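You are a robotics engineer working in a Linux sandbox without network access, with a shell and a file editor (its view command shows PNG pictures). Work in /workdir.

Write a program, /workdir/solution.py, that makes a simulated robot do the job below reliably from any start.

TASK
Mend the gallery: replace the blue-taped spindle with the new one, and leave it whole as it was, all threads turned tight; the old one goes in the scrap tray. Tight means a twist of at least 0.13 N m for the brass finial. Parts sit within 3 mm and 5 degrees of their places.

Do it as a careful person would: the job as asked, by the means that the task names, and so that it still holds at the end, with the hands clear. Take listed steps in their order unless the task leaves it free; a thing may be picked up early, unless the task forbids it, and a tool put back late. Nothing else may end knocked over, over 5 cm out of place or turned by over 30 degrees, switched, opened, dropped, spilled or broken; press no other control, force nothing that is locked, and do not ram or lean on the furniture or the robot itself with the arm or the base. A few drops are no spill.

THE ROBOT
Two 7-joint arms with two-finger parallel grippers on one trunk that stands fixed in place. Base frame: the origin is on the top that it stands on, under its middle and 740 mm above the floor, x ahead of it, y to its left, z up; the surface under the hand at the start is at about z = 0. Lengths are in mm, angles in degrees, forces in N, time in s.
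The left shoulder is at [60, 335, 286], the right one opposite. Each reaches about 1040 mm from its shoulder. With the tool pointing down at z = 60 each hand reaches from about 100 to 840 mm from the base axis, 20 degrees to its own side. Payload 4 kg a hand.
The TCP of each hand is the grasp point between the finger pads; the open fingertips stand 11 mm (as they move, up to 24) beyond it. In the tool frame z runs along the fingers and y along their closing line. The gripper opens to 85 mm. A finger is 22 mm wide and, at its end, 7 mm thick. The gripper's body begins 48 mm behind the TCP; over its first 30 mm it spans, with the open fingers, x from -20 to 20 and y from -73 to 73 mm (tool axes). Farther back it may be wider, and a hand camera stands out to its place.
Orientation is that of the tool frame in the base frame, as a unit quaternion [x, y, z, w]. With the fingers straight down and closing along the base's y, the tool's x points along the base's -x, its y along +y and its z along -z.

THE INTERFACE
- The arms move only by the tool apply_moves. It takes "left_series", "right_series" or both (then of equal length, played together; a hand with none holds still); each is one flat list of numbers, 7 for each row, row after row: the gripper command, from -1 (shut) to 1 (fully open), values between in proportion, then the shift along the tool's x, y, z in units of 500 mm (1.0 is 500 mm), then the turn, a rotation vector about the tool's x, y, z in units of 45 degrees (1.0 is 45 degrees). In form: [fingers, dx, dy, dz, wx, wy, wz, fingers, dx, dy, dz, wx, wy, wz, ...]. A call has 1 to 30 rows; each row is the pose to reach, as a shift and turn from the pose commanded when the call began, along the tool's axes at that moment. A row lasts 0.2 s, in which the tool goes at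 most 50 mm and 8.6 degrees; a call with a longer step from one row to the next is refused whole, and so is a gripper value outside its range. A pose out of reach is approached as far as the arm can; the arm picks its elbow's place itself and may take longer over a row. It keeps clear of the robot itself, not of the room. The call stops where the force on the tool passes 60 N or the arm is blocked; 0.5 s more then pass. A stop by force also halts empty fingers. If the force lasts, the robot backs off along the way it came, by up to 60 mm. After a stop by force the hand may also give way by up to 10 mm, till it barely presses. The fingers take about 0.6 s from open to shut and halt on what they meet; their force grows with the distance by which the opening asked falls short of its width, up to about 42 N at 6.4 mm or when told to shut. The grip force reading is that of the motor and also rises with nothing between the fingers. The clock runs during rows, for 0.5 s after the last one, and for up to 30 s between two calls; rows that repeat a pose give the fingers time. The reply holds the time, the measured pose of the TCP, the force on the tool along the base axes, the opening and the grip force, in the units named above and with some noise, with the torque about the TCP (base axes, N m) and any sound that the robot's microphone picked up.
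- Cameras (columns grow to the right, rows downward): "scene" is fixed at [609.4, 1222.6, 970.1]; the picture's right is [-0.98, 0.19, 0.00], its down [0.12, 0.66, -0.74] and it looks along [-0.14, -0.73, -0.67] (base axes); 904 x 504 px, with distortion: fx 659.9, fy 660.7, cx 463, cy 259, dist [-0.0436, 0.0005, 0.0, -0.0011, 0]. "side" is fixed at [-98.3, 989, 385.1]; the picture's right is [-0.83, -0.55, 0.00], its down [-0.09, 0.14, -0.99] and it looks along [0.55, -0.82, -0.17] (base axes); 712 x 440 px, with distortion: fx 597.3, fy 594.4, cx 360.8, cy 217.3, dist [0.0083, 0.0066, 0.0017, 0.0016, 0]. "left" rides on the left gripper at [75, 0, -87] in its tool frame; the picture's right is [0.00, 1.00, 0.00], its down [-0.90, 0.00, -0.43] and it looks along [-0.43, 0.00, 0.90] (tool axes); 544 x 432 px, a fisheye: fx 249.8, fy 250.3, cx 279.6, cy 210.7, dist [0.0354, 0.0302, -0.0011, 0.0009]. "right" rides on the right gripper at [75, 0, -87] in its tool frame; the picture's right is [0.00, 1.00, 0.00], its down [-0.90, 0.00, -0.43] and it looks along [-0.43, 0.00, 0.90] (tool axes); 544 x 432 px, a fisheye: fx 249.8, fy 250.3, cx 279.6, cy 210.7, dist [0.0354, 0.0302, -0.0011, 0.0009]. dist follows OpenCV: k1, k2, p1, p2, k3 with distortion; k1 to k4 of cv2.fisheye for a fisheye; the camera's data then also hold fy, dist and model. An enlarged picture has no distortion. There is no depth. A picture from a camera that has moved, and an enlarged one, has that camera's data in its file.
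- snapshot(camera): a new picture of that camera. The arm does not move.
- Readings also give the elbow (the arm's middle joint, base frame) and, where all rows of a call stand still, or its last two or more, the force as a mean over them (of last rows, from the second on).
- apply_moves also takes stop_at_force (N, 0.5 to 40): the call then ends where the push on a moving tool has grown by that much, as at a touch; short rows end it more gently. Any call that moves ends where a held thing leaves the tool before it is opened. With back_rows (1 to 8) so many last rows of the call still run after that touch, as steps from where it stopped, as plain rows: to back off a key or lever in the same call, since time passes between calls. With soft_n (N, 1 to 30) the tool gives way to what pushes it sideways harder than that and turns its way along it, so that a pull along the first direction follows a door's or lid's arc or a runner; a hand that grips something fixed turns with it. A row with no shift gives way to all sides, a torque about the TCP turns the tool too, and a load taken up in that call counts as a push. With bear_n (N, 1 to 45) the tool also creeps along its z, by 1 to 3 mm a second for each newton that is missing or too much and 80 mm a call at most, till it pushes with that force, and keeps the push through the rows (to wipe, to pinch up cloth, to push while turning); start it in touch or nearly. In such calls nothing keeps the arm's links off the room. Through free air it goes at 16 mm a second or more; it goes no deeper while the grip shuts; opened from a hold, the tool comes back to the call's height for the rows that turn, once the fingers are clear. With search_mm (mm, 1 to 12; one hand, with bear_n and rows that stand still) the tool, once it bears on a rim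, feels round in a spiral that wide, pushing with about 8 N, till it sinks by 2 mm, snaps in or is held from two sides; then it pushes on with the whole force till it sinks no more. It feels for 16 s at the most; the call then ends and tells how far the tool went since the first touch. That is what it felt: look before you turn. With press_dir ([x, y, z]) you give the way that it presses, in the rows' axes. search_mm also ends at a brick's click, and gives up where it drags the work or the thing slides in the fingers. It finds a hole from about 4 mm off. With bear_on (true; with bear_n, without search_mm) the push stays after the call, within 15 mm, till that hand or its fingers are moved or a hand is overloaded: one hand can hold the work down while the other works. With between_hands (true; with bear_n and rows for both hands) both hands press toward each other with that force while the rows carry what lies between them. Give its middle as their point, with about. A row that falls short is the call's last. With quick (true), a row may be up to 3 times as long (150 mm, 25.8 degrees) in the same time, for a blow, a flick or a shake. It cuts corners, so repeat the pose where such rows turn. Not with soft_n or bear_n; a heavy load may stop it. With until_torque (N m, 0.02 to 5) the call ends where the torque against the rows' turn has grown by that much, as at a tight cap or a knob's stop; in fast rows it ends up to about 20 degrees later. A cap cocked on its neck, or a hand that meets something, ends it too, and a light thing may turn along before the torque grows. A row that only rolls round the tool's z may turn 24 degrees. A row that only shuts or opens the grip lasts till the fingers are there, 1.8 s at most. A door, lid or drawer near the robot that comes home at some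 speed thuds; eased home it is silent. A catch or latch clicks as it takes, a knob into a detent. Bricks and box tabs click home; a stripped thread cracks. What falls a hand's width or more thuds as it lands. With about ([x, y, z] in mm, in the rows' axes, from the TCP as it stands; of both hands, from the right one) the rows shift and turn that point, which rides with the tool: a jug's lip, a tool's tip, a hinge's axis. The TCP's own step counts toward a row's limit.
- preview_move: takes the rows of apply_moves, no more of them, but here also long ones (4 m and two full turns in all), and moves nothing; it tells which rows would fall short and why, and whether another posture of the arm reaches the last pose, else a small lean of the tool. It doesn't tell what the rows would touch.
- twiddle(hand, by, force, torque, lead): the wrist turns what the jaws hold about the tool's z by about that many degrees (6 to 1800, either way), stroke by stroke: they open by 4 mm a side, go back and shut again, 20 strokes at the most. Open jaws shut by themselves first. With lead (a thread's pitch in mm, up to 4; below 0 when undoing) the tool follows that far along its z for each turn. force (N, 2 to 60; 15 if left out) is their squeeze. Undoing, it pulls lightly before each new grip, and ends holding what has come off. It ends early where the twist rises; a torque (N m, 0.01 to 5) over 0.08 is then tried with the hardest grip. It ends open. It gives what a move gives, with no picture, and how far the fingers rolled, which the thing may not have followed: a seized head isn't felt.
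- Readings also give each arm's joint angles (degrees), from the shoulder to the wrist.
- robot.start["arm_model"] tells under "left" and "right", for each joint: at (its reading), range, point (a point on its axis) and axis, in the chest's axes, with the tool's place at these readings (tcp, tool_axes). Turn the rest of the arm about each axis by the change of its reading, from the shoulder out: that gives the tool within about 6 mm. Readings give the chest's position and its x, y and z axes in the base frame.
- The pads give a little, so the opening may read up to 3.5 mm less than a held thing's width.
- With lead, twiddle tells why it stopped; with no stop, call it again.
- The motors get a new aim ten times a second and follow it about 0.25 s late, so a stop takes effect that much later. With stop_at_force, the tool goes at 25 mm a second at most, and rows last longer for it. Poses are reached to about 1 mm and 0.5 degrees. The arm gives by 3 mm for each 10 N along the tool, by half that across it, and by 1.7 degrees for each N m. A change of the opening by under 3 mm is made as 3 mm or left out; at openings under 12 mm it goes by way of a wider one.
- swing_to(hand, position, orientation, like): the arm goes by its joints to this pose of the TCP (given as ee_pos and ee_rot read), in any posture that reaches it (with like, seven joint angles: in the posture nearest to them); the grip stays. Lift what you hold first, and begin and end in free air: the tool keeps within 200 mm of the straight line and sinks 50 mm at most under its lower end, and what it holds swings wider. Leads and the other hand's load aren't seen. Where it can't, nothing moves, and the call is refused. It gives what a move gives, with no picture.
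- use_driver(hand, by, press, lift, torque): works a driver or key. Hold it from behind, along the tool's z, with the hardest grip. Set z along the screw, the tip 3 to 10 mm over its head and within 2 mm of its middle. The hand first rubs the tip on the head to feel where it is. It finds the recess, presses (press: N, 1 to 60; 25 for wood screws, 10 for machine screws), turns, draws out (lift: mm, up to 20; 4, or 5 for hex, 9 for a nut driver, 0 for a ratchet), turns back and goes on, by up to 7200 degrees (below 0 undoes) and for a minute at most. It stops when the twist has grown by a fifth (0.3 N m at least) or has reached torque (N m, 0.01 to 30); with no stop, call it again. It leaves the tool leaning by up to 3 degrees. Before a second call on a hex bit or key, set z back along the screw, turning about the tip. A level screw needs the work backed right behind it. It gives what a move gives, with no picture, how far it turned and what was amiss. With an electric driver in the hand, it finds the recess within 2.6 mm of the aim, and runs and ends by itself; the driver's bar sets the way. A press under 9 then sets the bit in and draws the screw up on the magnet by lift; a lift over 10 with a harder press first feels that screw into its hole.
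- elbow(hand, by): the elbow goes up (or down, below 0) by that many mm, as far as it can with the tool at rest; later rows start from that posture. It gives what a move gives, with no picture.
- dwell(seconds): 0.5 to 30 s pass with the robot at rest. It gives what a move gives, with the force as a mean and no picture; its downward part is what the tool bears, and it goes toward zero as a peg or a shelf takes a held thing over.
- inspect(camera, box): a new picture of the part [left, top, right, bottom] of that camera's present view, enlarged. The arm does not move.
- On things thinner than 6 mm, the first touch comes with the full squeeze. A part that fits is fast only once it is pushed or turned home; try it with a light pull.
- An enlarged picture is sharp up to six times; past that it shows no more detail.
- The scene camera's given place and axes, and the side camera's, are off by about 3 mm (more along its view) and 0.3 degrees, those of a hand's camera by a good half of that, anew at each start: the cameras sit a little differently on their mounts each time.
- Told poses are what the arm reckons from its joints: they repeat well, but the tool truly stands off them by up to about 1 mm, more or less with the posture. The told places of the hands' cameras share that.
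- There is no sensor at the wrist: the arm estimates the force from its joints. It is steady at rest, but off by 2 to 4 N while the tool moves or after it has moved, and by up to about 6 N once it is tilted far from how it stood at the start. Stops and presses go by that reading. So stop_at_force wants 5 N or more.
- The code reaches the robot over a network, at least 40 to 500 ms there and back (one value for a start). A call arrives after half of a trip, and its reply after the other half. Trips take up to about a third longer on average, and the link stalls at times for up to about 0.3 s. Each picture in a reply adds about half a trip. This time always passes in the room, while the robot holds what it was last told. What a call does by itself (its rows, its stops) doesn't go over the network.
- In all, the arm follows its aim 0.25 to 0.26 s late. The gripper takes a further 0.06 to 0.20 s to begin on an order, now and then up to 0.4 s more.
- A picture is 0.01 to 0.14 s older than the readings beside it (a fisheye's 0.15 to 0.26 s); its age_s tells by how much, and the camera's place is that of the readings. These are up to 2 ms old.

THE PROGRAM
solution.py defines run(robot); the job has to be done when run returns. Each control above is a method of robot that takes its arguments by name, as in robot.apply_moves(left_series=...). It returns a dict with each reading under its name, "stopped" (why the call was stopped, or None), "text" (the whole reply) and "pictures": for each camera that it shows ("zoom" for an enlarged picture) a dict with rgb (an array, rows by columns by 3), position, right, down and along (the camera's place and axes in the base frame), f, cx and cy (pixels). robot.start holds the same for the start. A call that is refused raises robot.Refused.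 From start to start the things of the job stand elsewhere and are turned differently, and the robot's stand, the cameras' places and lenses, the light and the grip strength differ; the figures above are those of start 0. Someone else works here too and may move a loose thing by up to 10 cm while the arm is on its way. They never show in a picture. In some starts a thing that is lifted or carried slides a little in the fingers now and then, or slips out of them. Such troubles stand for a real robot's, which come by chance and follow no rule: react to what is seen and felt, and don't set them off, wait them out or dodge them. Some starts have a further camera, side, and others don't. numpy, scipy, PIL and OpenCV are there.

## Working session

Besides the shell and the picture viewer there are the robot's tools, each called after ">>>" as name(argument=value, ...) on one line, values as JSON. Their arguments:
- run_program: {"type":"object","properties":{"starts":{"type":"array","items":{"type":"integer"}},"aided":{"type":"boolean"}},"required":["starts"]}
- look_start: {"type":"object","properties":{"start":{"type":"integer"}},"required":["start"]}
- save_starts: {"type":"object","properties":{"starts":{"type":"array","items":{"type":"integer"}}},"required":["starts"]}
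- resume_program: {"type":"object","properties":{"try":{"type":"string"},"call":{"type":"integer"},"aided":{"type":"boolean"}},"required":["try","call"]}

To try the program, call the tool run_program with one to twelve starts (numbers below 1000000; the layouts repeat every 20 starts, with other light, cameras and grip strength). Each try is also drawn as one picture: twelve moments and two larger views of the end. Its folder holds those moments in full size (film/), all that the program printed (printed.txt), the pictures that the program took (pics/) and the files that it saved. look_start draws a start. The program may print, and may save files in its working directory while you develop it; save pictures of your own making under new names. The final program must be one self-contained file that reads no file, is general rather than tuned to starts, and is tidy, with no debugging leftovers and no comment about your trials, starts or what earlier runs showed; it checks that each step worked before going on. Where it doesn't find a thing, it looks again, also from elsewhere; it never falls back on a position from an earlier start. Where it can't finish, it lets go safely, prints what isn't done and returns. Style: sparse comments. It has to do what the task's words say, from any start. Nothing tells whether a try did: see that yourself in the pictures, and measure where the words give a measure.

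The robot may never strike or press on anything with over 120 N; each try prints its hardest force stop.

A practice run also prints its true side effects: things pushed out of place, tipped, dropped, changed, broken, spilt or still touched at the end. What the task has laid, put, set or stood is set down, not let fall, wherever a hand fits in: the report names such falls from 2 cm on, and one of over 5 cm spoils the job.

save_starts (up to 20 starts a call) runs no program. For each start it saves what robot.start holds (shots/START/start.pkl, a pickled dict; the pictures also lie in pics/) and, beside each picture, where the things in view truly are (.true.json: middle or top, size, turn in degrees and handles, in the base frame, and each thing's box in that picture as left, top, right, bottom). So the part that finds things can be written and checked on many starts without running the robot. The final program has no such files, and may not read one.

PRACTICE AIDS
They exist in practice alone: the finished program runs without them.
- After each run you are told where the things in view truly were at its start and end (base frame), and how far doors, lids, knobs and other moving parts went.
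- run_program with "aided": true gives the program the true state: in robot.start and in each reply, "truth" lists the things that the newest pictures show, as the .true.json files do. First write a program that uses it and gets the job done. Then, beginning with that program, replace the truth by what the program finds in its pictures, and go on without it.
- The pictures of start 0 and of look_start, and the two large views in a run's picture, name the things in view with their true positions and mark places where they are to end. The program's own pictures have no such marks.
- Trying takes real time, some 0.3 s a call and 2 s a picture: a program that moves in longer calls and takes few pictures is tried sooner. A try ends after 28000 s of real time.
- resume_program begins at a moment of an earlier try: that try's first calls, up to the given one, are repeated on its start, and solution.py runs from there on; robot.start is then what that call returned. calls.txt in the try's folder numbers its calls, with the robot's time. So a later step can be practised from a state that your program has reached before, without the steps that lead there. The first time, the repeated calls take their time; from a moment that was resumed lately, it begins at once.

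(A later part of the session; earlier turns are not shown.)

```bash
cd /workdir && cat src/c_vision.py | head -c 29000
```

```text
# ---------------------------------------------------------------- vision

class View:
    """A picture of the hand's camera; `mount` corrects the camera's told place and axes."""

    def __init__(self, picture, mount):
        self.lens = picture
        self.rgb = cv2.GaussianBlur(picture['rgb'].astype(np.float32), (0, 0), 0.8)
        axes = np.column_stack([picture[k] for k in ('right', 'down', 'along')])
        self.told = Pose(np.array(picture['position'], float), Rotation.from_matrix(axes).as_matrix())
        self.remount(mount)

    def remount(self, mount):
        self.eye, self.axes = compose(self.told, Pose(mount[:3], spin(mount[3:])))
        return self

    def project(self, points):
        lens = self.lens
        x, y, z = np.moveaxis((points - self.eye) @ self.axes, -1, 0)
        if lens.get('model') == 'fisheye':
            r = np.hypot(x, y) + 1e-9
            angle = np.arctan2(r, z)
            scale = angle * np.polyval([*lens['dist'][::-1], 1], angle ** 2) / r
        else:
            scale = 1 / np.maximum(z, 1e-3)
        return np.stack([lens['cx'] + lens['f'] * x * scale,
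                         lens['cy'] + lens.get('fy', lens['f']) * y * scale], -1)

    def inside(self, pixels, margin=3):
        size = np.array(self.rgb.shape[1::-1])
        return ((pixels > margin) & (pixels < size - 1 - margin)).all(-1)

    def sample(self, pixels, image=None):
        image = self.rgb if image is None else image
        flat = pixels.reshape(-1, 2).astype(np.float32)
        rows = np.resize(flat, (len(flat) // 1024 + 1, 1024, 2))
        values = cv2.remap(image, rows, None, cv2.INTER_LINEAR, borderMode=cv2.BORDER_REPLICATE)
        return values.reshape(-1, *image.shape[2:])[:len(flat)].reshape(*pixels.shape[:-1], *image.shape[2:])

    def find(self, mask, points):
        pixels = self.project(points)
        return self.sample(pixels, mask) * self.inside(pixels)

    def pixel_size(self, point):
        return np.linalg.norm(point - self.eye) / self.lens['f']

    def outline(self, shape, pose):
        """The shape's edge points in its own frame, their pixels and their normals in the picture."""
        local, tangents = shape.outline(pose.R.T @ (self.eye - pose.p))
        points = place(pose, local)
        pixels = self.project(points)
        across = unit((self.project(points + 0.1 * tangents @ pose.R.T) - pixels)[:, ::-1] * [1, -1])
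        seen = np.flatnonzero(self.inside(pixels))
        cell = max(2.0, 0.8 / self.pixel_size(pose.p))
        keep = seen[np.unique(np.round(pixels[seen] / cell), axis=0, return_index=True)[1]]
        return local[keep], pixels[keep], across[keep]

    def contrast(self, pixels, across):
        step = self.sample(pixels + 1.2 * across) - self.sample(pixels - 1.2 * across)
        return np.linalg.norm(step, axis=-1)

    def edges(self, pixels, across, reach):
        """Offset and strength of the plainest edge within `reach` pixels of each point."""
        offsets = np.arange(-math.ceil(2 * reach) - 1, math.ceil(2 * reach) + 2) / 2
        lines = pixels[:, None] + offsets[:, None] * across[:, None]
        side = across[:, None, ::-1] * [1, -1]
        strength = sum(self.contrast(lines + k * side, across[:, None]) for k in (-1.5, 0, 1.5)) / 3
        a, b, c = strength[:, :-2], strength[:, 1:-1], strength[:, 2:]
        peaks = np.where((b >= a) & (b > c), b, 0)
        best = np.argmax(peaks * np.exp(-0.5 * (offsets[1:-1] / reach) ** 2), 1)
        pick = np.arange(len(best)), best
        fine = (a - c)[pick] / np.minimum((a - 2 * b + c)[pick], -1e-6) / 4
        return offsets[1:-1][best] + np.clip(fine, -0.25, 0.25), peaks[pick]


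def sweep(views, shape, pose, reach, ways=(X, Y)):
    """Shift a pose by up to `reach` mm along two ways, to where its outline lies best on edges; with a score."""
    step = max(reach / 16, 0.8 * min(view.pixel_size(pose.p) for view in views))
    run = np.arange(-math.ceil(reach / step), math.ceil(reach / step) + 1) * step
    shifts = grid(run, run)[:, :2] @ ways
    score, count = np.zeros(len(shifts)), 0
    for view in views:
        local, _, across = view.outline(shape, pose)
        if len(local):
            pixels = view.project(place(pose, local) + shifts[:, None])
            wide = across * max(1.0, 0.6 * step / view.pixel_size(pose.p))
            score += np.tanh(view.contrast(pixels, wide) / 40).sum(1)
            count += len(local)
    return Pose(pose.p + shifts[np.argmax(score)], pose.R), score.max() / max(count, 1)


def fit(views, shape, guess, give, reach, axes=np.eye(3)):
    """Fit a shape to the edges within `reach` mm of a guess.

    `give` says how far it may be off, along and about the axes (mm, degrees). Several views may
    disagree a little. Returns the pose and the share of the outline that lies on an edge.
    """
    give = vec(*give, *[0.5 * (len(views) > 1)] * 2 * len(views))
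    free = give > 0
    pose, _ = sweep(views, shape, guess, reach, axes.T[np.argsort(-give[:3], kind='stable')[:2]])
    state = np.zeros(len(give))
    state[:3] = (pose.p - guess.p) @ axes
    slips = state[6:].reshape(-1, 2)

    def posed(values):
        state[free] = values
        return Pose(guess.p + axes @ state[:3], spin(axes @ state[3:6]) @ guess.R)

    def misfit(values):
        now, parts = posed(values), [values / give[free]]
        for view, slip, local, found, across, weight in matches:
            off = (view.project(place(now, local)) - found) * view.pixel_size(now.p) + slip
            parts.append(weight * np.arcsinh(np.sum(off * across, -1) / 0.12))
        return np.concatenate(parts)

    for width in [3] * (len(views) > 1) + [1.5, 0.75, 0.5, 0.4]:
        matches, hits = [], []
        for view, slip in zip(views, slips):
            local, pixels, across = view.outline(shape, pose)
            if len(local):
                size = view.pixel_size(pose.p)
                pixels = pixels + slip / size
                sharpness = max(0.9, 0.3 / size, 0.002 * view.lens['f'])
                offset, strength = view.edges(pixels, across, max(2.0, width / size, 1.3 * sharpness))
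                weight = 0.5 * np.clip((strength - 6) / 20, 0, 1)
                matches.append((view, slip, local, pixels + offset[:, None] * across, across, weight))
                hits.append((strength > 10) & (np.abs(offset) < sharpness))
        if not matches:
            return pose, 0.0
        pose = posed(least_squares(misfit, state[free].copy(), max_nfev=15).x)
    return pose, float(np.concatenate(hits).mean()) * (np.abs(slips).max() < 2)


def measure(name, views, shape, guesses, give, reach, least, axes=np.eye(3)):
    """The best fit from one of the guesses; later ones have to be plainly better."""
    fits = [fit(views, shape, guess, give, reach, axes) for guess in guesses]
    best = max(share for _, share in fits)
    if best < least:
        raise Trouble(f'the {name} is not where it should be')
    return next(pose for pose, share in fits if share > best - 0.03)


def tints(rgb):
    """Redness (red over green) and yellowness (green over blue), as logarithms."""
    return -np.diff(np.log(rgb + 4), axis=-1)


class Colours:
    """Tells materials apart, by the light's grey and the bench's colour as seen on the spot."""

    def __init__(self, view):
        found = tints(view.rgb)[(view.rgb.min(-1) > 70) & (view.rgb.max(-1) < 250)]
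        self.grey, self.bench = np.median(found, 0), None
        for _ in range(4):
            self.grey = np.median(found[np.abs(found - self.grey).max(1) < 0.08], 0)

    def mask(self, view, name):
        red, yellow = np.moveaxis(tints(view.rgb) - self.grey, -1, 0)
        found = {'brass': (yellow > 0.4) & (yellow > red + 0.15) & (red > -0.1),
                 'spindle': (red > 0.28) & (yellow > 0.14) & (yellow < red + 0.15),
                 'tape': (red + yellow < -0.5) & (yellow < -0.2),
                 'tray': (red > 0.45) & (yellow < 0.1)}[name]
        return (found & (view.rgb.max(-1) > 45)).astype(np.float32)

    def bare(self, view):
        off = np.abs(tints(view.rgb) - tints(self.bench)).max(-1)
        return ((off < 0.11) & (view.rgb.mean(-1) > 0.68 * self.bench.mean())).astype(np.float32)

    def wood(self, view):
        red, yellow = np.moveaxis(tints(view.rgb) - tints(self.bench), -1, 0)
        return ((red > 0.18) & (yellow > 0.1) & (yellow < red + 0.15) & (view.rgb.max(-1) > 45)).astype(np.float32)

    def over_bare_bench(self, views, points):
        """Points that some view sees against the bare bench: nothing can be there."""
        return np.any([view.find(self.bare(view), points) > 0.5 for view in views], 0)


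class Plan:
    """A map of the bench on which pictures are laid out at a given height."""
    STEP = 2.0

    def __init__(self):
        xs, ys = np.arange(0, 860, self.STEP), np.arange(-160, 640, self.STEP)
        self.points = grid(xs, ys).reshape(len(xs), len(ys), 3)

    def lay(self, view, image, z):
        return view.find(image, self.points + z * UP)

    def at(self, image, points):
        cells = np.round((points - self.points[0, 0])[..., :2] / self.STEP).astype(int)
        cells = np.clip(cells, 0, np.array(image.shape[:2]) - 1)
        return image[cells[..., 0], cells[..., 1]]

    def disc(self, radius):
        size = 2 * round(radius / self.STEP) + 1
        return cv2.getStructuringElement(cv2.MORPH_ELLIPSE, (size, size))

    def mean(self, image, radius):
        disc = self.disc(radius).astype(np.float32)
        return cv2.filter2D(image, -1, disc / disc.sum())

    def peaks(self, score, least, spacing=20):
        score = cv2.GaussianBlur(score, (0, 0), 1.0)
        tops = (score >= cv2.dilate(score, self.disc(spacing))) & (score > least)
        return list(self.points[tops][np.argsort(-score[tops])])

    def balls(self, mask, least):
        return self.peaks(1.5 * self.mean(mask, 13) - 1.5 * self.mean(mask, 26), least)

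    def bars(self, mask, length, width, least, where):
        """Middles and directions of bars that stand out from what is round them."""
        run = np.arange(-(length // 4) - 8, length // 4 + 9) * self.STEP
        offsets = grid(run, run).reshape(len(run), len(run), 3)
        yaws, scores = np.arange(0, 180, 600 / length), []
        for yaw in yaws:
            beyond = (np.abs(offsets @ spin(UP * yaw))[..., :2] - (length / 2, width / 2)).max(-1)
            inner, outer = beyond < 0, (beyond > 2) & (beyond < 12)
            scores.append(cv2.filter2D(mask, -1, inner / inner.sum() - outer / outer.sum()))
        best = np.argmax(scores, 0)
        return [(p, yaws[self.at(best, p)]) for p in self.peaks(np.max(scores, 0) * where, least, length / 3)]

    def blobs(self, mask, close):
        mask = cv2.morphologyEx((mask > 0.5).astype(np.uint8), cv2.MORPH_CLOSE, self.disc(close))
        count, labels = cv2.connectedComponents(mask)
        return sorted((self.points[labels == k] for k in range(1, count)), key=len, reverse=True)


PLAN = Plan()
LEVEL = (4, 4, 0, 0, 0, 0)


def frame_between(near, far):
    return upright(at_height((near + far) / 2, 0), azimuth(far - near))


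def gallery_in(view, colours):
    balls = []
    for spot in PLAN.balls(PLAN.lay(view, colours.mask(view, 'brass'), RAIL_TOP + BALL[2]), 0.3)[:6]:
        pose, share = fit([view], FINIAL, upright(at_height(spot, RAIL_TOP)), LEVEL, 8)
        balls.append((pose.p, share))
    pairs = [(s + t, a, b) for a, s in balls for b, t in balls
             if a[0] < b[0] and abs(apart(a, b) - 2 * POST_X) < 8 and min(s, t) > 0.45]
    return frame_between(*max(pairs, key=lambda pair: pair[0])[1:]) if pairs else None


def tray_in(view, colours):
    for points in PLAN.blobs(PLAN.lay(view, colours.mask(view, 'tray'), 35), 4)[:2]:
        centre, size, angle = cv2.minAreaRect(points[:, :2].astype(np.float32))
        if 158 < max(size) < 190 and 90 < min(size) < 120:
            return upright(vec(*centre, 0), angle + 90 * (size[0] < size[1]))
    return None


def standing_spindles(views, colours, foot):
    """Places where a slim upright thing of the spindles' wood shows in all the views."""
    scores = []
    for view in views:
        wood = colours.mask(view, 'spindle')
        column = np.mean([PLAN.lay(view, wood, foot + z) for z in range(12, 100, 12)], 0)
        scores.append(1.5 * PLAN.mean(column, 4) - 1.2 * PLAN.mean(column, 20))
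    return PLAN.peaks(np.mean(scores, 0).astype(np.float32), 0.3)


def clearance_in(views, colours):
    """For each place on the plan, the distance to the nearest spot not seen as bare bench."""
    bare = cv2.medianBlur(colours.over_bare_bench(views, PLAN.points).astype(np.uint8), 5)
    return cv2.distanceTransform(bare, cv2.DIST_L2, 5) * PLAN.STEP


def laid_out(views, mask_of, z):
    return np.mean([PLAN.lay(view, mask_of(view), z) for view in views], 0)


def bars_in(views, colours, length, width, least, where):
    """Bars that show by hiding the bench or by their wood."""
    found = []
    for mask_of in (lambda view: 1 - colours.bare(view), colours.wood):
        bars = PLAN.bars(laid_out(views, mask_of, 8) ** 2, length, width, least, where)[:2]
        found += [(p, yaw) for p, yaw in bars if all(apart(p, known) > 8 for known, _ in found)]
    return found


# ---------------------------------------------------------------- loose parts

def lying(middle, along, yaw, height, rise=0.0):
    """A turned part on its side, its top toward `yaw`, with the point `along` its axis over `middle`."""
    R = spin(UP * yaw) @ spin(Y * (90 - rise))
    return Pose(at_height(middle - along * R[:, 2], height), R)


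def pose_at_rest(views, shape, guesses):
    """The best of the likeliest guesses, unless the part plainly fits better propped otherwise. As from `fit`."""
    swept = sorted((sweep(views, shape, guess, 14) for guess in guesses), key=lambda found: -found[1])
    fits = [fit(views, shape, pose, (5, 5, 0, 0, 0, 10), 3) for pose, _ in swept[:6]]
    best = max(fits, key=lambda found: found[1])
    propped = max((fit(views, shape, pose, (5, 5, 5, 8, 8, 5), 4) for pose, _ in fits), key=lambda found: found[1])
    return propped if propped[1] > best[1] + 0.12 else best


def pinch(point, above, yaw, lean, tips=25.0):
    """The grip on a point that is so far `above` its support, with the fingertips just clear of that."""
    R = down(yaw, lean)
    height = -tips * R[2, 2] + 11 * abs(R[2, 0])
    return Pose(point + R[:, 2] * (height - above) / R[2, 2], R)


def around_ball(ball, yaw, lean, depth=7.0):
    R = down(yaw, lean)
    return Pose(ball - depth * R[:, 2], R)


class Part:
    """A part's slant is the angle from the tool's axis to its own, toward the camera."""
    span, least_fit = 0.0, 0.58

    def __init__(self, name):
        self.name = name
        self.left_at = self.spot = None

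    def is_itself(self, views, colours, pose):
        return True

    def gripped(self, pose, tool):
        """Its pose once the fingers have shut on it."""
        return pose

    def may_rest(self, slant):
        return True


class Finial(Part):
    shape = held_shape = FINIAL
    widths, gap, size, sight = (26, 40), 38.0, 36.0, (20 * UP, 30)

    def __init__(self, name, post):
        super().__init__(name)
        self.post, self.seated = post, None

    def sightings(self, views, colours, where):
        brass = laid_out(views, lambda view: colours.mask(view, 'brass'), 18)
        return [(p, [upright(p)] + [lying(p, 20, yaw, 11, 5.2) for yaw in range(0, 360, 10)])
                for p in PLAN.balls(brass * where, 0.22)[:3]]

    def grips(self, pose):
        ball, axis = place(pose, BALL), pose.R[:, 2]
        if axis[2] > 0.7:
            return [around_ball(ball, yaw, lean) for lean in (FINIAL_LEAN, 20, 35)
                    for yaw in (-90, 0, -45, 45, 90, -135, 135)]
        return [pinch(ball - 6 * axis * (abs(turn) == 90), 13.4, azimuth(axis) + turn, lean)
                for turn in (0, 180, 40, -40, 90, -90, 140, -140) for lean in (15, 0, -20, 37)]

    def gripped(self, pose, tool):
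        """The pads turn a lying finial square to themselves."""
        R = spin(UP * nearest_turn(heading(tool.R) - azimuth(pose.R[:, 2]), 0, 90)) @ pose.R
        return Pose(place(pose, BALL) - R @ BALL, R)

    def resting(self, slant):
        """The hand's heading and lean that stand it up, or else lay it down."""
        return -90, -slant if -45 < slant < 25 else 0


class Rail(Part):
    shape, held_shape, least_fit = RAIL, RAIL_FRONT, 0.7
    widths, gap, size, span, sight = (30, 14), 46.0, 150.0, 120.0, (vec(POST_X - 20, 0, 14), 36)

    def sightings(self, views, colours, where):
        tilts = [spin(Y * pitch) @ spin(X * roll) for pitch in (0, 3, -3, 6, -6) for roll in (0, 90, 20, -20, 50, -50)]
        return [(p, [self.resting_at(p, spin(UP * nearest_turn(yaw, 0, 180)) @ tilt) for tilt in tilts])
                for p, yaw in bars_in(views, colours, 270, 30, 0.3, where)]

    def resting_at(self, middle, R):
        """With its lowest corner on the bench."""
        return Pose(at_height(middle, np.abs(R[2]) @ (135, 15, 7)) - 7 * R[:, 2], R)

    def grips(self, pose):
        middle = place(pose, vec(8, 0, 7))
        R = max((pose.R @ spin(X * roll) for roll in (0, 90, -90)), key=lambda R: R[2, 2])
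        above = 7 if np.allclose(R, pose.R) else 15
        return [compose(Pose(middle, R), pinch(0 * X, above, 0, lean, 23)) for lean in (0, 12, 24)]

    def resting(self, slant):
        return 0, -slant


class Spindle(Part):
    shape = held_shape = SPINDLE
    widths, gap, size, span, sight = (15,), 28.0, 70.0, 50.0, (53 * UP, 36)

    def __init__(self, name, taped):
        super().__init__(name)
        self.taped = taped

    def sightings(self, views, colours, where):
        if self.taped:
            spots = PLAN.peaks(PLAN.mean(laid_out(views, lambda view: colours.mask(view, 'tape'), 15), 8) * where, 0.2)
        else:
            spots = [p for p, _ in bars_in(views, colours, 104, 14, 0.3, where)]
        rests = (7.8, 0), (22, 18), (22, -18), (30, 0)
        return [(p, [lying(p, 53, yaw, *rest) for yaw in range(0, 180, 6) for rest in rests]) for p in spots[:4]]

    def is_itself(self, views, colours, pose):
        axis = place(pose, np.outer(range(20, 87, 2), UP))
        return self.taped == (max(view.find(colours.mask(view, 'tape'), axis).sum() for view in views) > 2)

    def grips(self, pose):
        return [pinch(place(pose, (53 + way * shift) * UP), 7.8, azimuth(-way * pose.R[:, 2]), lean)
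                for lean in (-25, 0, 20, 37) for shift in (0, 35) for way in (1, -1)]

    def gripped(self, pose, tool):
        """Its two ends are alike; the one toward the camera counts as its foot."""
        return compose(pose, Pose(SPINDLE.length * UP, spin(180 * X))) if pose.R[:, 2] @ tool.R[:, 0] > 0 else pose

    def resting(self, slant):
        return 0, max(-90 - slant, -55)

    def may_rest(self, slant):
        return slant < -75
```

```bash
cd /workdir && cat src/d_arm.py
```

```text
# ---------------------------------------------------------------- arm

class Arm:
    """One arm; `load` is the part that it holds and `hold` that part's pose in the tool frame."""

    def __init__(self, robot, side):
        self.robot, self.side, self.reply = robot, side, robot.start
        self.aim, self.gap = self.pose, self.width
        self.load = self.hold = None
        self.shoulder = np.add(robot.start['chest position'], robot.start['arm_model'][side]['point'][1])

    def reading(self, name):
        return np.array(self.reply[f'{self.side}_{name}'], float)

    @property
    def pose(self):
        return Pose(self.reading('ee_pos'), Rotation.from_quat(self.reading('ee_rot')).as_matrix())

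    @property
    def width(self):
        return float(self.reading('width'))

    @property
    def load_pose(self):
        return compose(self.pose, self.hold)

    @property
    def slant(self):
        return math.degrees(math.atan2(self.hold.R[0, 2], -self.hold.R[2, 2]))

    def wrist(self, pose):
        return pose.p - 309.5 * pose.R[:, 2] - self.shoulder

    def has_room(self, pose):
        """Whether the elbow can fold far enough for this pose of the tool."""
        return np.linalg.norm(self.wrist(pose)) > 247

    def yaw_of(self, pose):
        """The tool's heading, counted so that the wrist never rolls through its stop."""
        return nearest_turn(heading(pose.R), azimuth(self.wrist(pose)))

    def hang(self, R):
        """How far the hand and its load reach below the TCP in that attitude."""
        points = [hand_points(self.gap)] + ([place(self.hold, self.load.shape.hull)] if self.load else [])
        return -(np.vstack(points) @ R[2]).min()

    def tool_for(self, goal, R=None):
        """The pose of the tool that puts the load at `goal`; a turned part may face any way."""
        if not isinstance(self.load.shape, Lathe):
            return compose(goal, inverse(self.hold))
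        R = self.aim.R if R is None else R
        R = Rotation.align_vectors([goal.R[:, 2]], [R @ self.hold.R[:, 2]])[0].as_matrix() @ R
        return Pose(goal.p - R @ self.hold.p, R)

    def rows(self, steps):
        rows = []
        for gap, pose in steps:
            shift, turn = compose(inverse(self.aim), pose)
            rows += [min(gap / 42.5 - 1, 1), *(shift / 500), *(rotvec(turn) / 45)]
        return {f'{self.side}_series': list(map(float, rows))}

    def play(self, steps, **options):
        """Run (gap, pose) rows. True if a touch that was asked for ended them."""
        for k in range(0, len(steps), 30):
            batch, start = steps[k:k + 30], self.aim
            self.reply = self.robot.apply_moves(**self.rows(batch), **options)
            self.gap, self.aim = batch[-1]
            stopped, short = self.reply['stopped'] or '', 'out of reach' in self.reply['text']
            if "row's line" in stopped:
                way = unit(self.aim.p - start.p)
                self.aim = Pose(start.p + way * (way @ (self.pose.p - start.p)), self.aim.R)
            elif stopped or short:
                self.aim = self.pose
            if self.load and (self.width < 4 or 'left the' in stopped):
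                raise Trouble(f'the {self.unload().name} slipped out of the fingers')
            if short or stopped and 'stop_at_force' not in options:
                raise Trouble(stopped or 'a pose is out of reach')
            if stopped:
                return True
        return False

    def path(self, targets, gap, step):
        steps, a = [], self.aim
        for target in targets:
            b = target if isinstance(target, Pose) else Pose(target, a.R)
            yaws = self.yaw_of(a), self.yaw_of(b if b is target else a)
            ends = [vec(*end.p, yaw, *rotvec(down(yaw).T @ end.R)) for end, yaw in zip((a, b), yaws)]
            shift, roll, lean = map(np.linalg.norm, np.split(ends[1] - ends[0], (3, 4)))
            count = max(1, math.ceil(shift / step), math.ceil((roll + lean) / 8.4))
            steps += [(gap, Pose(row[:3], down(row[3]) @ spin(row[4:]))) for row in np.linspace(*ends, count + 1)[1:]]
            a = b
        return steps

    def reaches(self, *targets):
        steps = self.path(targets, self.gap, 40)
        steps = steps[::-math.ceil(len(steps) / 30)][::-1]
        return 'would fall short: row' not in self.robot.preview_move(**self.rows(steps))['text']

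    def go(self, *targets, gap=None, step=40, **options):
        """Move through poses or points."""
        steps = self.path(targets, self.gap if gap is None else gap, step)
        return self.play(steps + steps[-1:] * (not options), **options)

    def way_to(self, pose):
        """A way that passes over the gallery, unless the pose is straight above or below."""
        if apart(self.aim.p, pose.p) < 10 and np.linalg.norm(rotvec(pose.R @ self.aim.R.T)) < 4:
            return [pose]
        z = max(GALLERY_CLEAR + max(self.hang(pose.R), self.hang(self.aim.R)), pose.p[2], min(self.aim.p[2], BENCH_CLEAR))
        way = [at_height(self.aim.p, z)] if self.aim.p[2] < z - 1 else []
        return way + [Pose(at_height(pose.p, z), pose.R)] + [pose] * bool(z > pose.p[2])

    def travel(self, pose, gap=None):
        self.go(*self.way_to(pose), gap=gap)

    def swing(self, pose, **options):
        if self.aim.p[2] < 345:
            self.go(at_height(self.aim.p, 350))
        self.reply = self.robot.swing_to(hand=self.side, position=pose.p.tolist(),
                                         orientation=Rotation.from_matrix(pose.R).as_quat().tolist(), **options)
        self.aim = self.pose

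    def straighten(self):
        """A twisted arm runs into its joints' limits; bring its elbow back up and its hand down."""
        if abs(self.reading('joint angles')[2]) > 40 or self.aim.R[2, 2] > -0.7:
            self.swing(Pose(self.shoulder + (330, 0, 70), down(0)), like=[0, 5, 0, 90, 0, 85, 0])

    def settle(self, pose, marks=np.zeros((1, 3)), slack=0.45):
        """Go to a pose. The joints stick, so come at it anew until the tool's `marks` are over their places."""
        self.go(pose)
        for k in range(9):
            now = self.pose
            if apart(place(now, marks), place(pose, marks)).max() < slack + 0.03 * k:
                break
            self.aim = Pose(pose.p + 0.4 * (now.p - pose.p), spin(0.4 * rotvec(now.R @ pose.R.T)) @ pose.R)
            away = Pose(pose.p + 1.8 * vec(math.cos(2.4 * k), math.sin(2.4 * k), 1), spin(UP * (-1) ** k) @ pose.R)
            self.play([(self.gap, there) for there in (away, away, pose, pose)])

    def feel(self, shift, force=6):
        """Move slowly until something is touched."""
        return self.go(self.aim.p + shift, step=4, stop_at_force=force)

    def grip(self, gap):
        self.play([(gap, self.aim)])

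    def unload(self):
        self.load.left_at = place(self.load_pose, self.load.shape.hull).mean(0)
        part, self.load = self.load, None
        return part

    def let_go(self):
        self.grip(max(self.unload().gap, self.width + 12))
        self.go(self.aim.p - 45 * self.aim.R[:, 2], step=15)

    def roll_rows(self, start, by, gap):
        count = math.ceil(abs(by) / 23.5)
        return [(gap, Pose(start.p, start.R @ spin(UP * by * k / count))) for k in range(1, count + 1)]

    def stroke(self, start, by, gap, free_gap, shift):
        """Open, roll back to `start`, grip, shift and roll by that many degrees (clockwise from above)."""
        back = self.yaw_of(self.aim) - self.yaw_of(start)
        rows = [(free_gap, self.aim)] + self.roll_rows(self.aim, back, free_gap)
        moved = Pose(start.p + shift, start.R)
        rows += [(free_gap, start), (gap, start), (gap, moved)] + self.roll_rows(moved, by, gap)
        self.play(rows)
```

```bash
cd /workdir && sed -n 1,380p src/e_job.py
```

```text
# ---------------------------------------------------------------- the job

SEARCH = [0 * X, 0 * X] + [r * vec(math.cos(a), math.sin(a), 0) for r, count in ((1.2, 6), (2.4, 8))
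                           for a in np.arange(count) * 2 * np.pi / count]
HANDOVER = vec(340, 100, 280)


class Job:
    def __init__(self, robot):
        self.robot, self.arm, self.other = robot, Arm(robot, 'left'), Arm(robot, 'right')
        self.mount = np.zeros(6)
        self.lens = View(robot.start['pictures']['left'], self.mount)
        self.camera = compose(inverse(self.arm.pose), self.lens.told)
        self.finials = [Finial('far finial', POST_X), Finial('near finial', -POST_X)]
        self.rail, self.old, self.new = Rail('rail'), Spindle('old spindle', True), Spindle('new spindle', False)
        self.colours = self.gallery = self.slot = self.setback = None
        self.blocked = []

    # ---- looking

    def look(self):
        return View(self.robot.snapshot(camera='left')['pictures']['left'], self.mount)

    def zoom(self, point, radius):
        self.lens.told = compose(self.arm.pose, self.camera)
        middle = self.lens.remount(self.mount).project(point)
        half = np.clip(radius / self.lens.pixel_size(point), 45, 200)
        middle = np.clip(middle, half, np.array(self.lens.rgb.shape[1::-1]) - half)
        reply = self.robot.inspect(camera='left', box=[int(v) for v in (*(middle - half), *(middle + half))])
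        return View(reply['pictures']['zoom'], self.mount)

    def stand(self, p, yaw):
        self.arm.travel(Pose(p, down(yaw)), None if self.arm.load else 85)

    def look_from(self, p, yaw):
        self.stand(p, yaw)
        return self.look()

    def outward(self, point):
        return azimuth(point - self.arm.shoulder)

    def free_roll(self, point):
        """How far the hand may roll either way from facing outward; less where the shoulder is in the way."""
        return np.interp(apart(point, self.arm.shoulder), (140, 260), (55, 135))

    def from_both_sides(self, point, z, radius=None):
        """Two opposite views from above a point, enlarged if a radius is given."""
        views, outward = [], self.outward(point)
        above = point + max(128 - apart(point, self.arm.shoulder), 0) * spin(UP * outward)[:, 0]
        first = math.copysign(min(self.free_roll(point), 80), self.arm.yaw_of(self.arm.aim) - outward)
        for roll in (first, -first):
            self.stand(at_height(above, z), outward + roll)
            views.append(self.zoom(point, radius) if radius else self.look())
        return views

    def on_gallery(self, x, y=0.0, z=0.0):
        return compose(self.gallery, upright((x, y, z)))

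    @property
    def yaw(self):
        return azimuth(self.gallery.R[:, 0])

    def beside_gallery(self, points):
        x, y, _ = np.moveaxis(place(inverse(self.gallery), points), -1, 0)
        return np.hypot(np.maximum(np.abs(x) - 150, 0), np.maximum(np.abs(y) - 32, 0))

    def find_gallery(self):
        for x, y, z, yaw in ((380, 350, 350, 90), (400, 280, 380, 0), (380, 420, 400, 90), (380, 220, 400, 90)):
            view = self.look_from(vec(x, y, z), yaw)
            self.colours = Colours(view)
            gallery = gallery_in(view, self.colours)
            if gallery:
                return gallery
        raise Trouble('the gallery was not found')

    def find_taped_slot(self):
        for side in (-1, 1):
            view = self.look_from(self.on_gallery(20, 110 * side, 240).p, self.yaw + 90 * side)
            tape = self.colours.mask(view, 'tape')
            blue = [view.find(tape, place(self.gallery, grid([x], [0], range(50, 104, 2)))).sum() for x in SLOTS]
            if max(blue) > 2 and max(blue) > 3 * sorted(blue)[-2]:
                return SLOTS[int(np.argmax(blue))]
        raise Trouble('no blue tape was seen')

    def calibrate(self, wide):
        """Find the camera's true mount, and the finials, from the wide views and close ones all round."""
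        ends = [self.on_gallery(x, z=RAIL_TOP).p for x in (-POST_X, POST_X)]
        sights = [(view, k) for view in wide for k in (0, 1)]
        for roll in (135, 45, -45, -135):
            self.stand(ends[1] + 80 * UP, self.outward(ends[1]) + roll)
            sights.append((self.zoom(ends[1] + BALL, 24), 1))

        def misfit(values):
            spots = [vec(*values[6:8], RAIL_TOP), vec(*values[8:], RAIL_TOP)]
            parts = [values[:3] / 3, values[3:6] / 0.4, [(apart(*spots) - 2 * POST_X) / 0.3]]
            for view, k, pixel in marks:
                off = view.remount(values[:6]).project(spots[k] + BALL) - pixel
                parts.append(np.arcsinh(off * view.pixel_size(spots[k]) / 0.25))
            return np.concatenate(parts)

        for reach in (8, 2):
            marks = []
            for view, k in sights:
                pose, share = fit([view.remount(self.mount)], FINIAL, upright(ends[k]), LEVEL, reach)
                if share > 0.45:
                    marks.append((view, k, view.project(pose.p + BALL)))
            if len(marks) < 6:
                raise Trouble('the finials could not be measured')
            values = least_squares(misfit, [*self.mount, *ends[0][:2], *ends[1][:2]]).x
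            self.mount, ends = values[:6], [vec(*values[6:8], RAIL_TOP), vec(*values[8:], RAIL_TOP)]
        self.gallery = frame_between(*ends)

    def survey(self):
        self.gallery = self.find_gallery()
        self.slot = self.find_taped_slot()
        wide = [self.look_from(self.on_gallery(20, y, 290).p, self.yaw + yaw)
                for y, yaw in ((-70, -90), (0, 0), (70, 90))]
        self.calibrate(wide)
        bench = place(self.gallery, grid(range(-80, 81, 10), range(-200, -79, 10)))
        self.colours.bench = np.median(wide[0].sample(wide[0].project(bench)), 0)
        self.rail.spot = self.choose_spot(self.rail, [view.remount(self.mount) for view in wide], (0, -160))

    def spare_in(self, views):
        spots = [spot for spot in standing_spindles(views, self.colours, BLOCK_FOOT) if self.beside_gallery(spot) > 10]
        fits = [fit(views, SPINDLE, upright(at_height(spot, BLOCK_FOOT)), LEVEL, 8) for spot in spots[:4]]
        pose, share = max(fits, key=lambda found: found[1], default=(None, 0))
        return pose if share > 0.45 else None

    def find_spare(self):
        for x, y, yaw in ((170, -20, 90), (140, -60, 0), (170, 40, -90), (60, -140, 90), (260, -20, 90)):
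            spare = self.spare_in([self.look_from(self.on_gallery(x, y, 320).p, self.yaw + yaw)])
            if spare:
                return spare
        return self.standing_at_slot(self.new)

    def find_tray(self):
        for x, y, yaw in ((215, -30, 90), (260, 60, 0), (280, -100, 90), (120, 0, 90)):
            tray = tray_in(self.look_from(self.on_gallery(x, y, 330).p, self.yaw + yaw), self.colours)
            if tray:
                return tray
        raise Trouble('the scrap tray was not found')

    def search_bench(self, part):
        """Look for a part where it was left, then all round the gallery. Returns its pose and the views, or None."""
        where = (self.beside_gallery(PLAN.points) > 8) & (apart(PLAN.points, self.arm.shoulder) < 640)
        for twin in self.finials:
            if part in self.finials and twin is not part and twin.left_at is not None:
                where &= apart(PLAN.points, twin.left_at) > 18
        for station in (part.left_at, *place(self.gallery, vec((0, -110, 0), (0, 60, 0), (200, -40, 0), (0, -300, 0)))):
            self.arm.straighten()
            views = self.from_both_sides(station, 260)
            sightings = part.sightings(views, self.colours, where & (apart(PLAN.points, station) < 270))
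            for spot, guesses in sorted(sightings, key=lambda sighting: apart(sighting[0], part.left_at)):
                with suppress(Trouble):
                    z = 215 if apart(spot, self.gallery.p) < 190 else BENCH_CLEAR
                    close = self.from_both_sides(at_height(spot, 14), z, part.size)
                    pose, share = pose_at_rest(close, part.shape, guesses)
                    if share > part.least_fit and part.is_itself(close, self.colours, pose):
                        part.left_at = spot
                        return pose, views + [self.look()]
        return None

    def footprint(self, part):
        return np.outer(np.arange(-part.span, part.span + 1, 10), self.gallery.R[:, 0])

    def choose_spot(self, part, views, wish):
        """Bare bench for a part, on the robot's side of the gallery and with room for the hand."""
        spots = place(self.gallery, grid(range(-100, 111, 5), range(-230, -89, 5)))
        feet = spots[:, None] + self.footprint(part)
        clearance = clearance_in(views, self.colours)
        least = PLAN.at(clearance, feet).min(1)
        good = (least > 20) & (PLAN.at(clearance, spots) > 30)
        good &= [self.arm.has_room(Pose(spot + 23 * UP, down(0))) for spot in spots]
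        spare = self.spare_in(views)
        if spare:
            good &= (apart(feet, spare.p).min(1) > 62) & (apart(spots, spare.p) > 88)
        for other in (self.rail, *self.finials):
            if other is not part and other.spot is not None:
                good &= apart(feet[:, :, None], other.spot + self.footprint(other)).min((1, 2)) > 54
        cost = apart(spots, self.on_gallery(*wish).p) + 10 * np.maximum(30 - least, 0)
        return spots[good][np.argmin(cost[good])] if good.any() else None

    def reserve_spot(self, part, wish):
        views = []
        for x, y in ((-20, -90), (-60, -240), (60, -165), (-90, -120)):
            views.append(self.look_from(self.on_gallery(x, y, 260).p, self.yaw))
            part.spot = self.choose_spot(part, views, wish)
            if part.spot is not None:
                return
        raise Trouble(f'there is no free place on the bench for the {part.name}')

    # ---- handling

    def reach_in(self, part, tool, way=-UP, gap=None):
        """Line up with a grip and move in along `way`, feeling for anything in it."""
        self.arm.go(Pose(tool.p + way * (way @ (self.arm.aim.p - tool.p)), tool.R), gap=gap or part.gap)
        if self.arm.feel(tool.p - self.arm.aim.p, 10):
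            self.blocked.append(tool)
            raise Trouble(f'something is in the way to the {part.name}')
        self.arm.settle(tool, slack=0.7)

    def view_held(self, part, pose):
        point, radius = part.sight
        return self.zoom(place(pose, point), radius)

    def take(self, part, pose, look=True):
        """Shut the fingers on a part and, while it still rests, see just where it is in them."""
        self.arm.grip(0)
        if not any(-4 < self.arm.width - width < 2 for width in part.widths):
            raise Trouble(f'the {part.name} is not between the fingers')
        if look:
            pose = measure(part.name, [self.view_held(part, pose)], part.held_shape, [pose], (2, 2, 0, 0, 0, 0.5), 3, 0.4)
        self.arm.load, self.arm.hold = part, compose(inverse(self.arm.pose), pose)

    def draw_out(self, by, is_free=lambda: True):
        start, name = self.arm.aim, self.arm.load.name
        if self.arm.feel(by * UP, 15) or not is_free():
            self.arm.go(start, step=2)
            self.arm.let_go()
            raise Trouble(f'the {name} does not come free')

    def collides(self, points, spare):
        x, y, z = np.abs(place(inverse(self.gallery), points)).T
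        hits = (x < 150) & (y < np.where(z < BASE_TOP + 5, 32, 18)) & (z < GALLERY_CLEAR - 10)
        if spare:
            hits |= (apart(points, spare.p) < 26) & (z < BLOCK_FOOT + SPINDLE.length + 8)
        return hits.any()

    def pick_up(self, part, pose, views):
        """Take a part off the bench with the handiest grip that has room."""
        spare = self.new.left_at is None and self.spare_in(views)
        choices = []
        for rank, tool in enumerate(part.grips(pose)):
            across = np.abs((place(pose, part.shape.hull) - tool.p) @ tool.R[:, 1]).max()
            gap = 2 * across + part.gap - part.widths[0]
            hand = place(tool, hand_points(gap))
            if self.arm.has_room(tool) and not self.collides(np.vstack([hand, place(tool, WRIST)]), spare):
                hidden = np.sum(~self.colours.over_bare_bench(views, hand))
                failed = sum(apart(old.p, tool.p) < 5 and np.abs(old.R - tool.R).max() < 0.1 for old in self.blocked)
                choices.append((rank + 2 * max(hidden - 6, 0) + 40 * failed, rank, tool, gap))
        for _, _, tool, gap in sorted(choices):
            if self.arm.reaches(Pose(at_height(tool.p, self.arm.aim.p[2]), tool.R), tool):
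                self.reach_in(part, tool, gap=gap)
                self.take(part, part.gripped(pose, tool))
                part.spot = None
                return
        if part is self.rail:
            self.drag_clear(place(pose, part.shape.hull))
        raise Trouble(f'the {part.name} lies out of reach')

    def drag_clear(self, corners):
        """Slide what lies too near the gallery for the hand away from it, under the shut fingertips."""
        top = at_height(corners.mean(0), corners[:, 2].max())
        y = place(inverse(self.gallery), top)[1]
        shift = (88 if y > 0 else -115) - y
        if shift * y > 0:
            R = down(self.yaw + math.copysign(90, y), 10)
            self.arm.travel(Pose(top - 24 * R[:, 2] + 25 * UP, R), 0)
            if self.arm.feel(-35 * UP):
                pressed = self.arm.aim.p - 2 * UP
                self.arm.go(pressed, pressed + shift * self.gallery.R[:, 1], step=5)

    def check_load(self):
        """Whether the load has slid or tipped in the fingers; if so, its new pose in them is kept."""
        part, held, tool = self.arm.load, self.arm.load_pose, self.arm.pose
        view = self.view_held(part, held)
        guesses = [compose(tool, compose(Pose(0 * X, spin(tip * Y)), self.arm.hold)) for tip in (0, -4, 4, -10, 10)]
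        pose = measure(part.name, [view], part.held_shape, guesses, (4, 0.5, 4, 0.1, 4, 0.3), 7, 0.4, tool.R)
        local, tangents = part.held_shape.outline(place(inverse(held), view.eye))
        across = unit(np.cross(place(held, local) - view.eye, tangents @ held.R.T))
        moved = np.abs(np.sum((place(pose, local) - place(held, local)) * across, -1))
        if np.percentile(moved, 90) < 0.5:
            return False
        self.arm.hold = compose(inverse(tool), pose)
        return True

    def gauge_load(self, point):
        """A picture tells little of the load's distance; touch a point of known height with its foot."""
        hover = self.arm.aim
        self.arm.go(self.arm.tool_for(upright(point + 7 * UP)))
        if self.arm.feel(-14 * UP):
            held = self.arm.load_pose
            ray = held.p - compose(self.arm.pose, self.camera).p
            held = Pose(held.p + ray * (point[2] - held.p[2]) / ray[2], held.R)
            self.arm.hold = compose(inverse(self.arm.pose), held)
        self.arm.go(at_height(self.arm.aim.p, hover.p[2]), hover)

    def hover(self, spot, R):
        """Bring the load's middle over a spot, its underside 45 mm above it."""
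        middle = R @ place(self.arm.hold, self.arm.load.shape.hull).mean(0)
        self.arm.travel(Pose(at_height(spot - middle, spot[2] + 45 + self.arm.hang(R)), R))

    def set_down(self, level):
        touched = self.arm.feel((level - 8 + self.arm.hang(self.arm.aim.R) - self.arm.aim.p[2]) * UP)
        if not touched or self.arm.pose.p[2] - self.arm.hang(self.arm.aim.R) > level + 10:
            raise Trouble(f'the {self.arm.load.name} does not come to rest')
        self.arm.let_go()

    def park(self, part):
        if part is self.rail and not self.right_way_up():
            self.turn_over(part)
        if part.spot is None:
            self.reserve_spot(part, (0, -160) if part is self.rail else (30, -190))
        spot, part.spot = part.spot, None
        turn, lean = part.resting(self.arm.slant)
        self.hover(spot, down(self.yaw + turn, lean))
        with suppress(Trouble):
            self.check_load()
        self.arm.go(Pose(self.arm.aim.p, down(self.yaw + turn, part.resting(self.arm.slant)[1])))
        self.set_down(0)
        part.spot = spot

    def seat(self, locate, lead_in, slack):
        """Lower the held turned part into its place; where it stands proud, look again and feel round."""
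        hover = self.arm.aim
        for shift in SEARCH:
            goal = locate()
            self.arm.settle(self.arm.tool_for(upright(goal + shift + (lead_in + 3) * UP)), self.arm.hold.p[None])
            self.arm.feel(-(lead_in + 8) * UP)
            if self.arm.load_pose.p[2] - goal[2] < slack:
                self.arm.let_go()
                return
            self.arm.go(self.arm.aim.p + 10 * UP, hover)
        raise Trouble(f'the {self.arm.load.name} does not go into its place')

    # ---- finials

    def measure_on_post(self, finial):
        """A finial's foot, and by how many degrees it is unscrewed."""
        foot = self.on_gallery(finial.post, z=RAIL_TOP).p
        views = self.from_both_sides(foot + BALL + 3 * UP, RAIL_TOP + 82, 26)
        guesses = [upright(foot + z * UP) for z in (0, 3, 6)]
        foot = measure(finial.name, views, FINIAL, guesses, (3, 3, 3, 0, 0, 0), 5, 0.5).p
        if finial.seated is None:
            finial.seated = foot[2]
        return foot, (foot[2] - finial.seated) / PITCH * 360

    def measure_stud(self, finial):
        post = self.on_gallery(finial.post, z=POST_TOP)
        return measure('stud', [self.zoom(post.p + 18 * UP, 16)], STUD_END, [post], (2, 2, 0, 0, 0, 0), 4, 0.5).p

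    def see_stud_bare(self, finial):
        above = self.on_gallery(finial.post, z=RAIL_TOP + 80).p
        self.stand(above, self.outward(above))
        self.measure_stud(finial)

    def turning_grip(self, foot, roll):
        """Close to the shoulder the grip is higher up the ball and leans outward."""
        yaw, away = self.outward(foot) + roll, spin(UP * self.outward(foot)) @ Y
        tool = around_ball(foot + BALL, yaw, 0, 14)
        for lean in np.arange(0, 8, 0.25):
            if self.arm.has_room(tool):
                break
            R = spin(away * lean) @ down(yaw)
            tool = Pose(foot + BALL - 19 * R[:, 2], R)
        return tool

    def turn_finial(self, finial, foot, by):
        """Turn a finial stroke by stroke, following its thread; clockwise above zero."""
        half = math.copysign(self.free_roll(foot), by)
        count = math.ceil(by / (2 * half))
        self.reach_in(finial, self.turning_grip(foot, half))
        for k in range(count):
            z = np.clip(foot[2] - PITCH * by * k / count / 360, RAIL_TOP, RAIL_TOP + THREAD_TURNS * PITCH)
            push = -1.5 if by > 0 and not k else -0.7
            self.arm.stroke(self.turning_grip(at_height(foot, z), half), by / count, 20 if k else 0, finial.gap, push * UP)

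    def leave_finial(self, finial):
        self.arm.grip(finial.gap)
        self.arm.go(self.arm.aim.p + 40 * UP, step=15)

    def unscrew(self, finial):
        """Turn a finial up to the end of its thread, but no farther: a free one falls off easily."""
        for _ in range(4):
            foot, undone = self.measure_on_post(finial)
            if undone > (THREAD_TURNS - 1) * 360:
                return at_height(foot, RAIL_TOP + THREAD_TURNS * PITCH)
            self.turn_finial(finial, foot, undone - THREAD_TURNS * 360)
```

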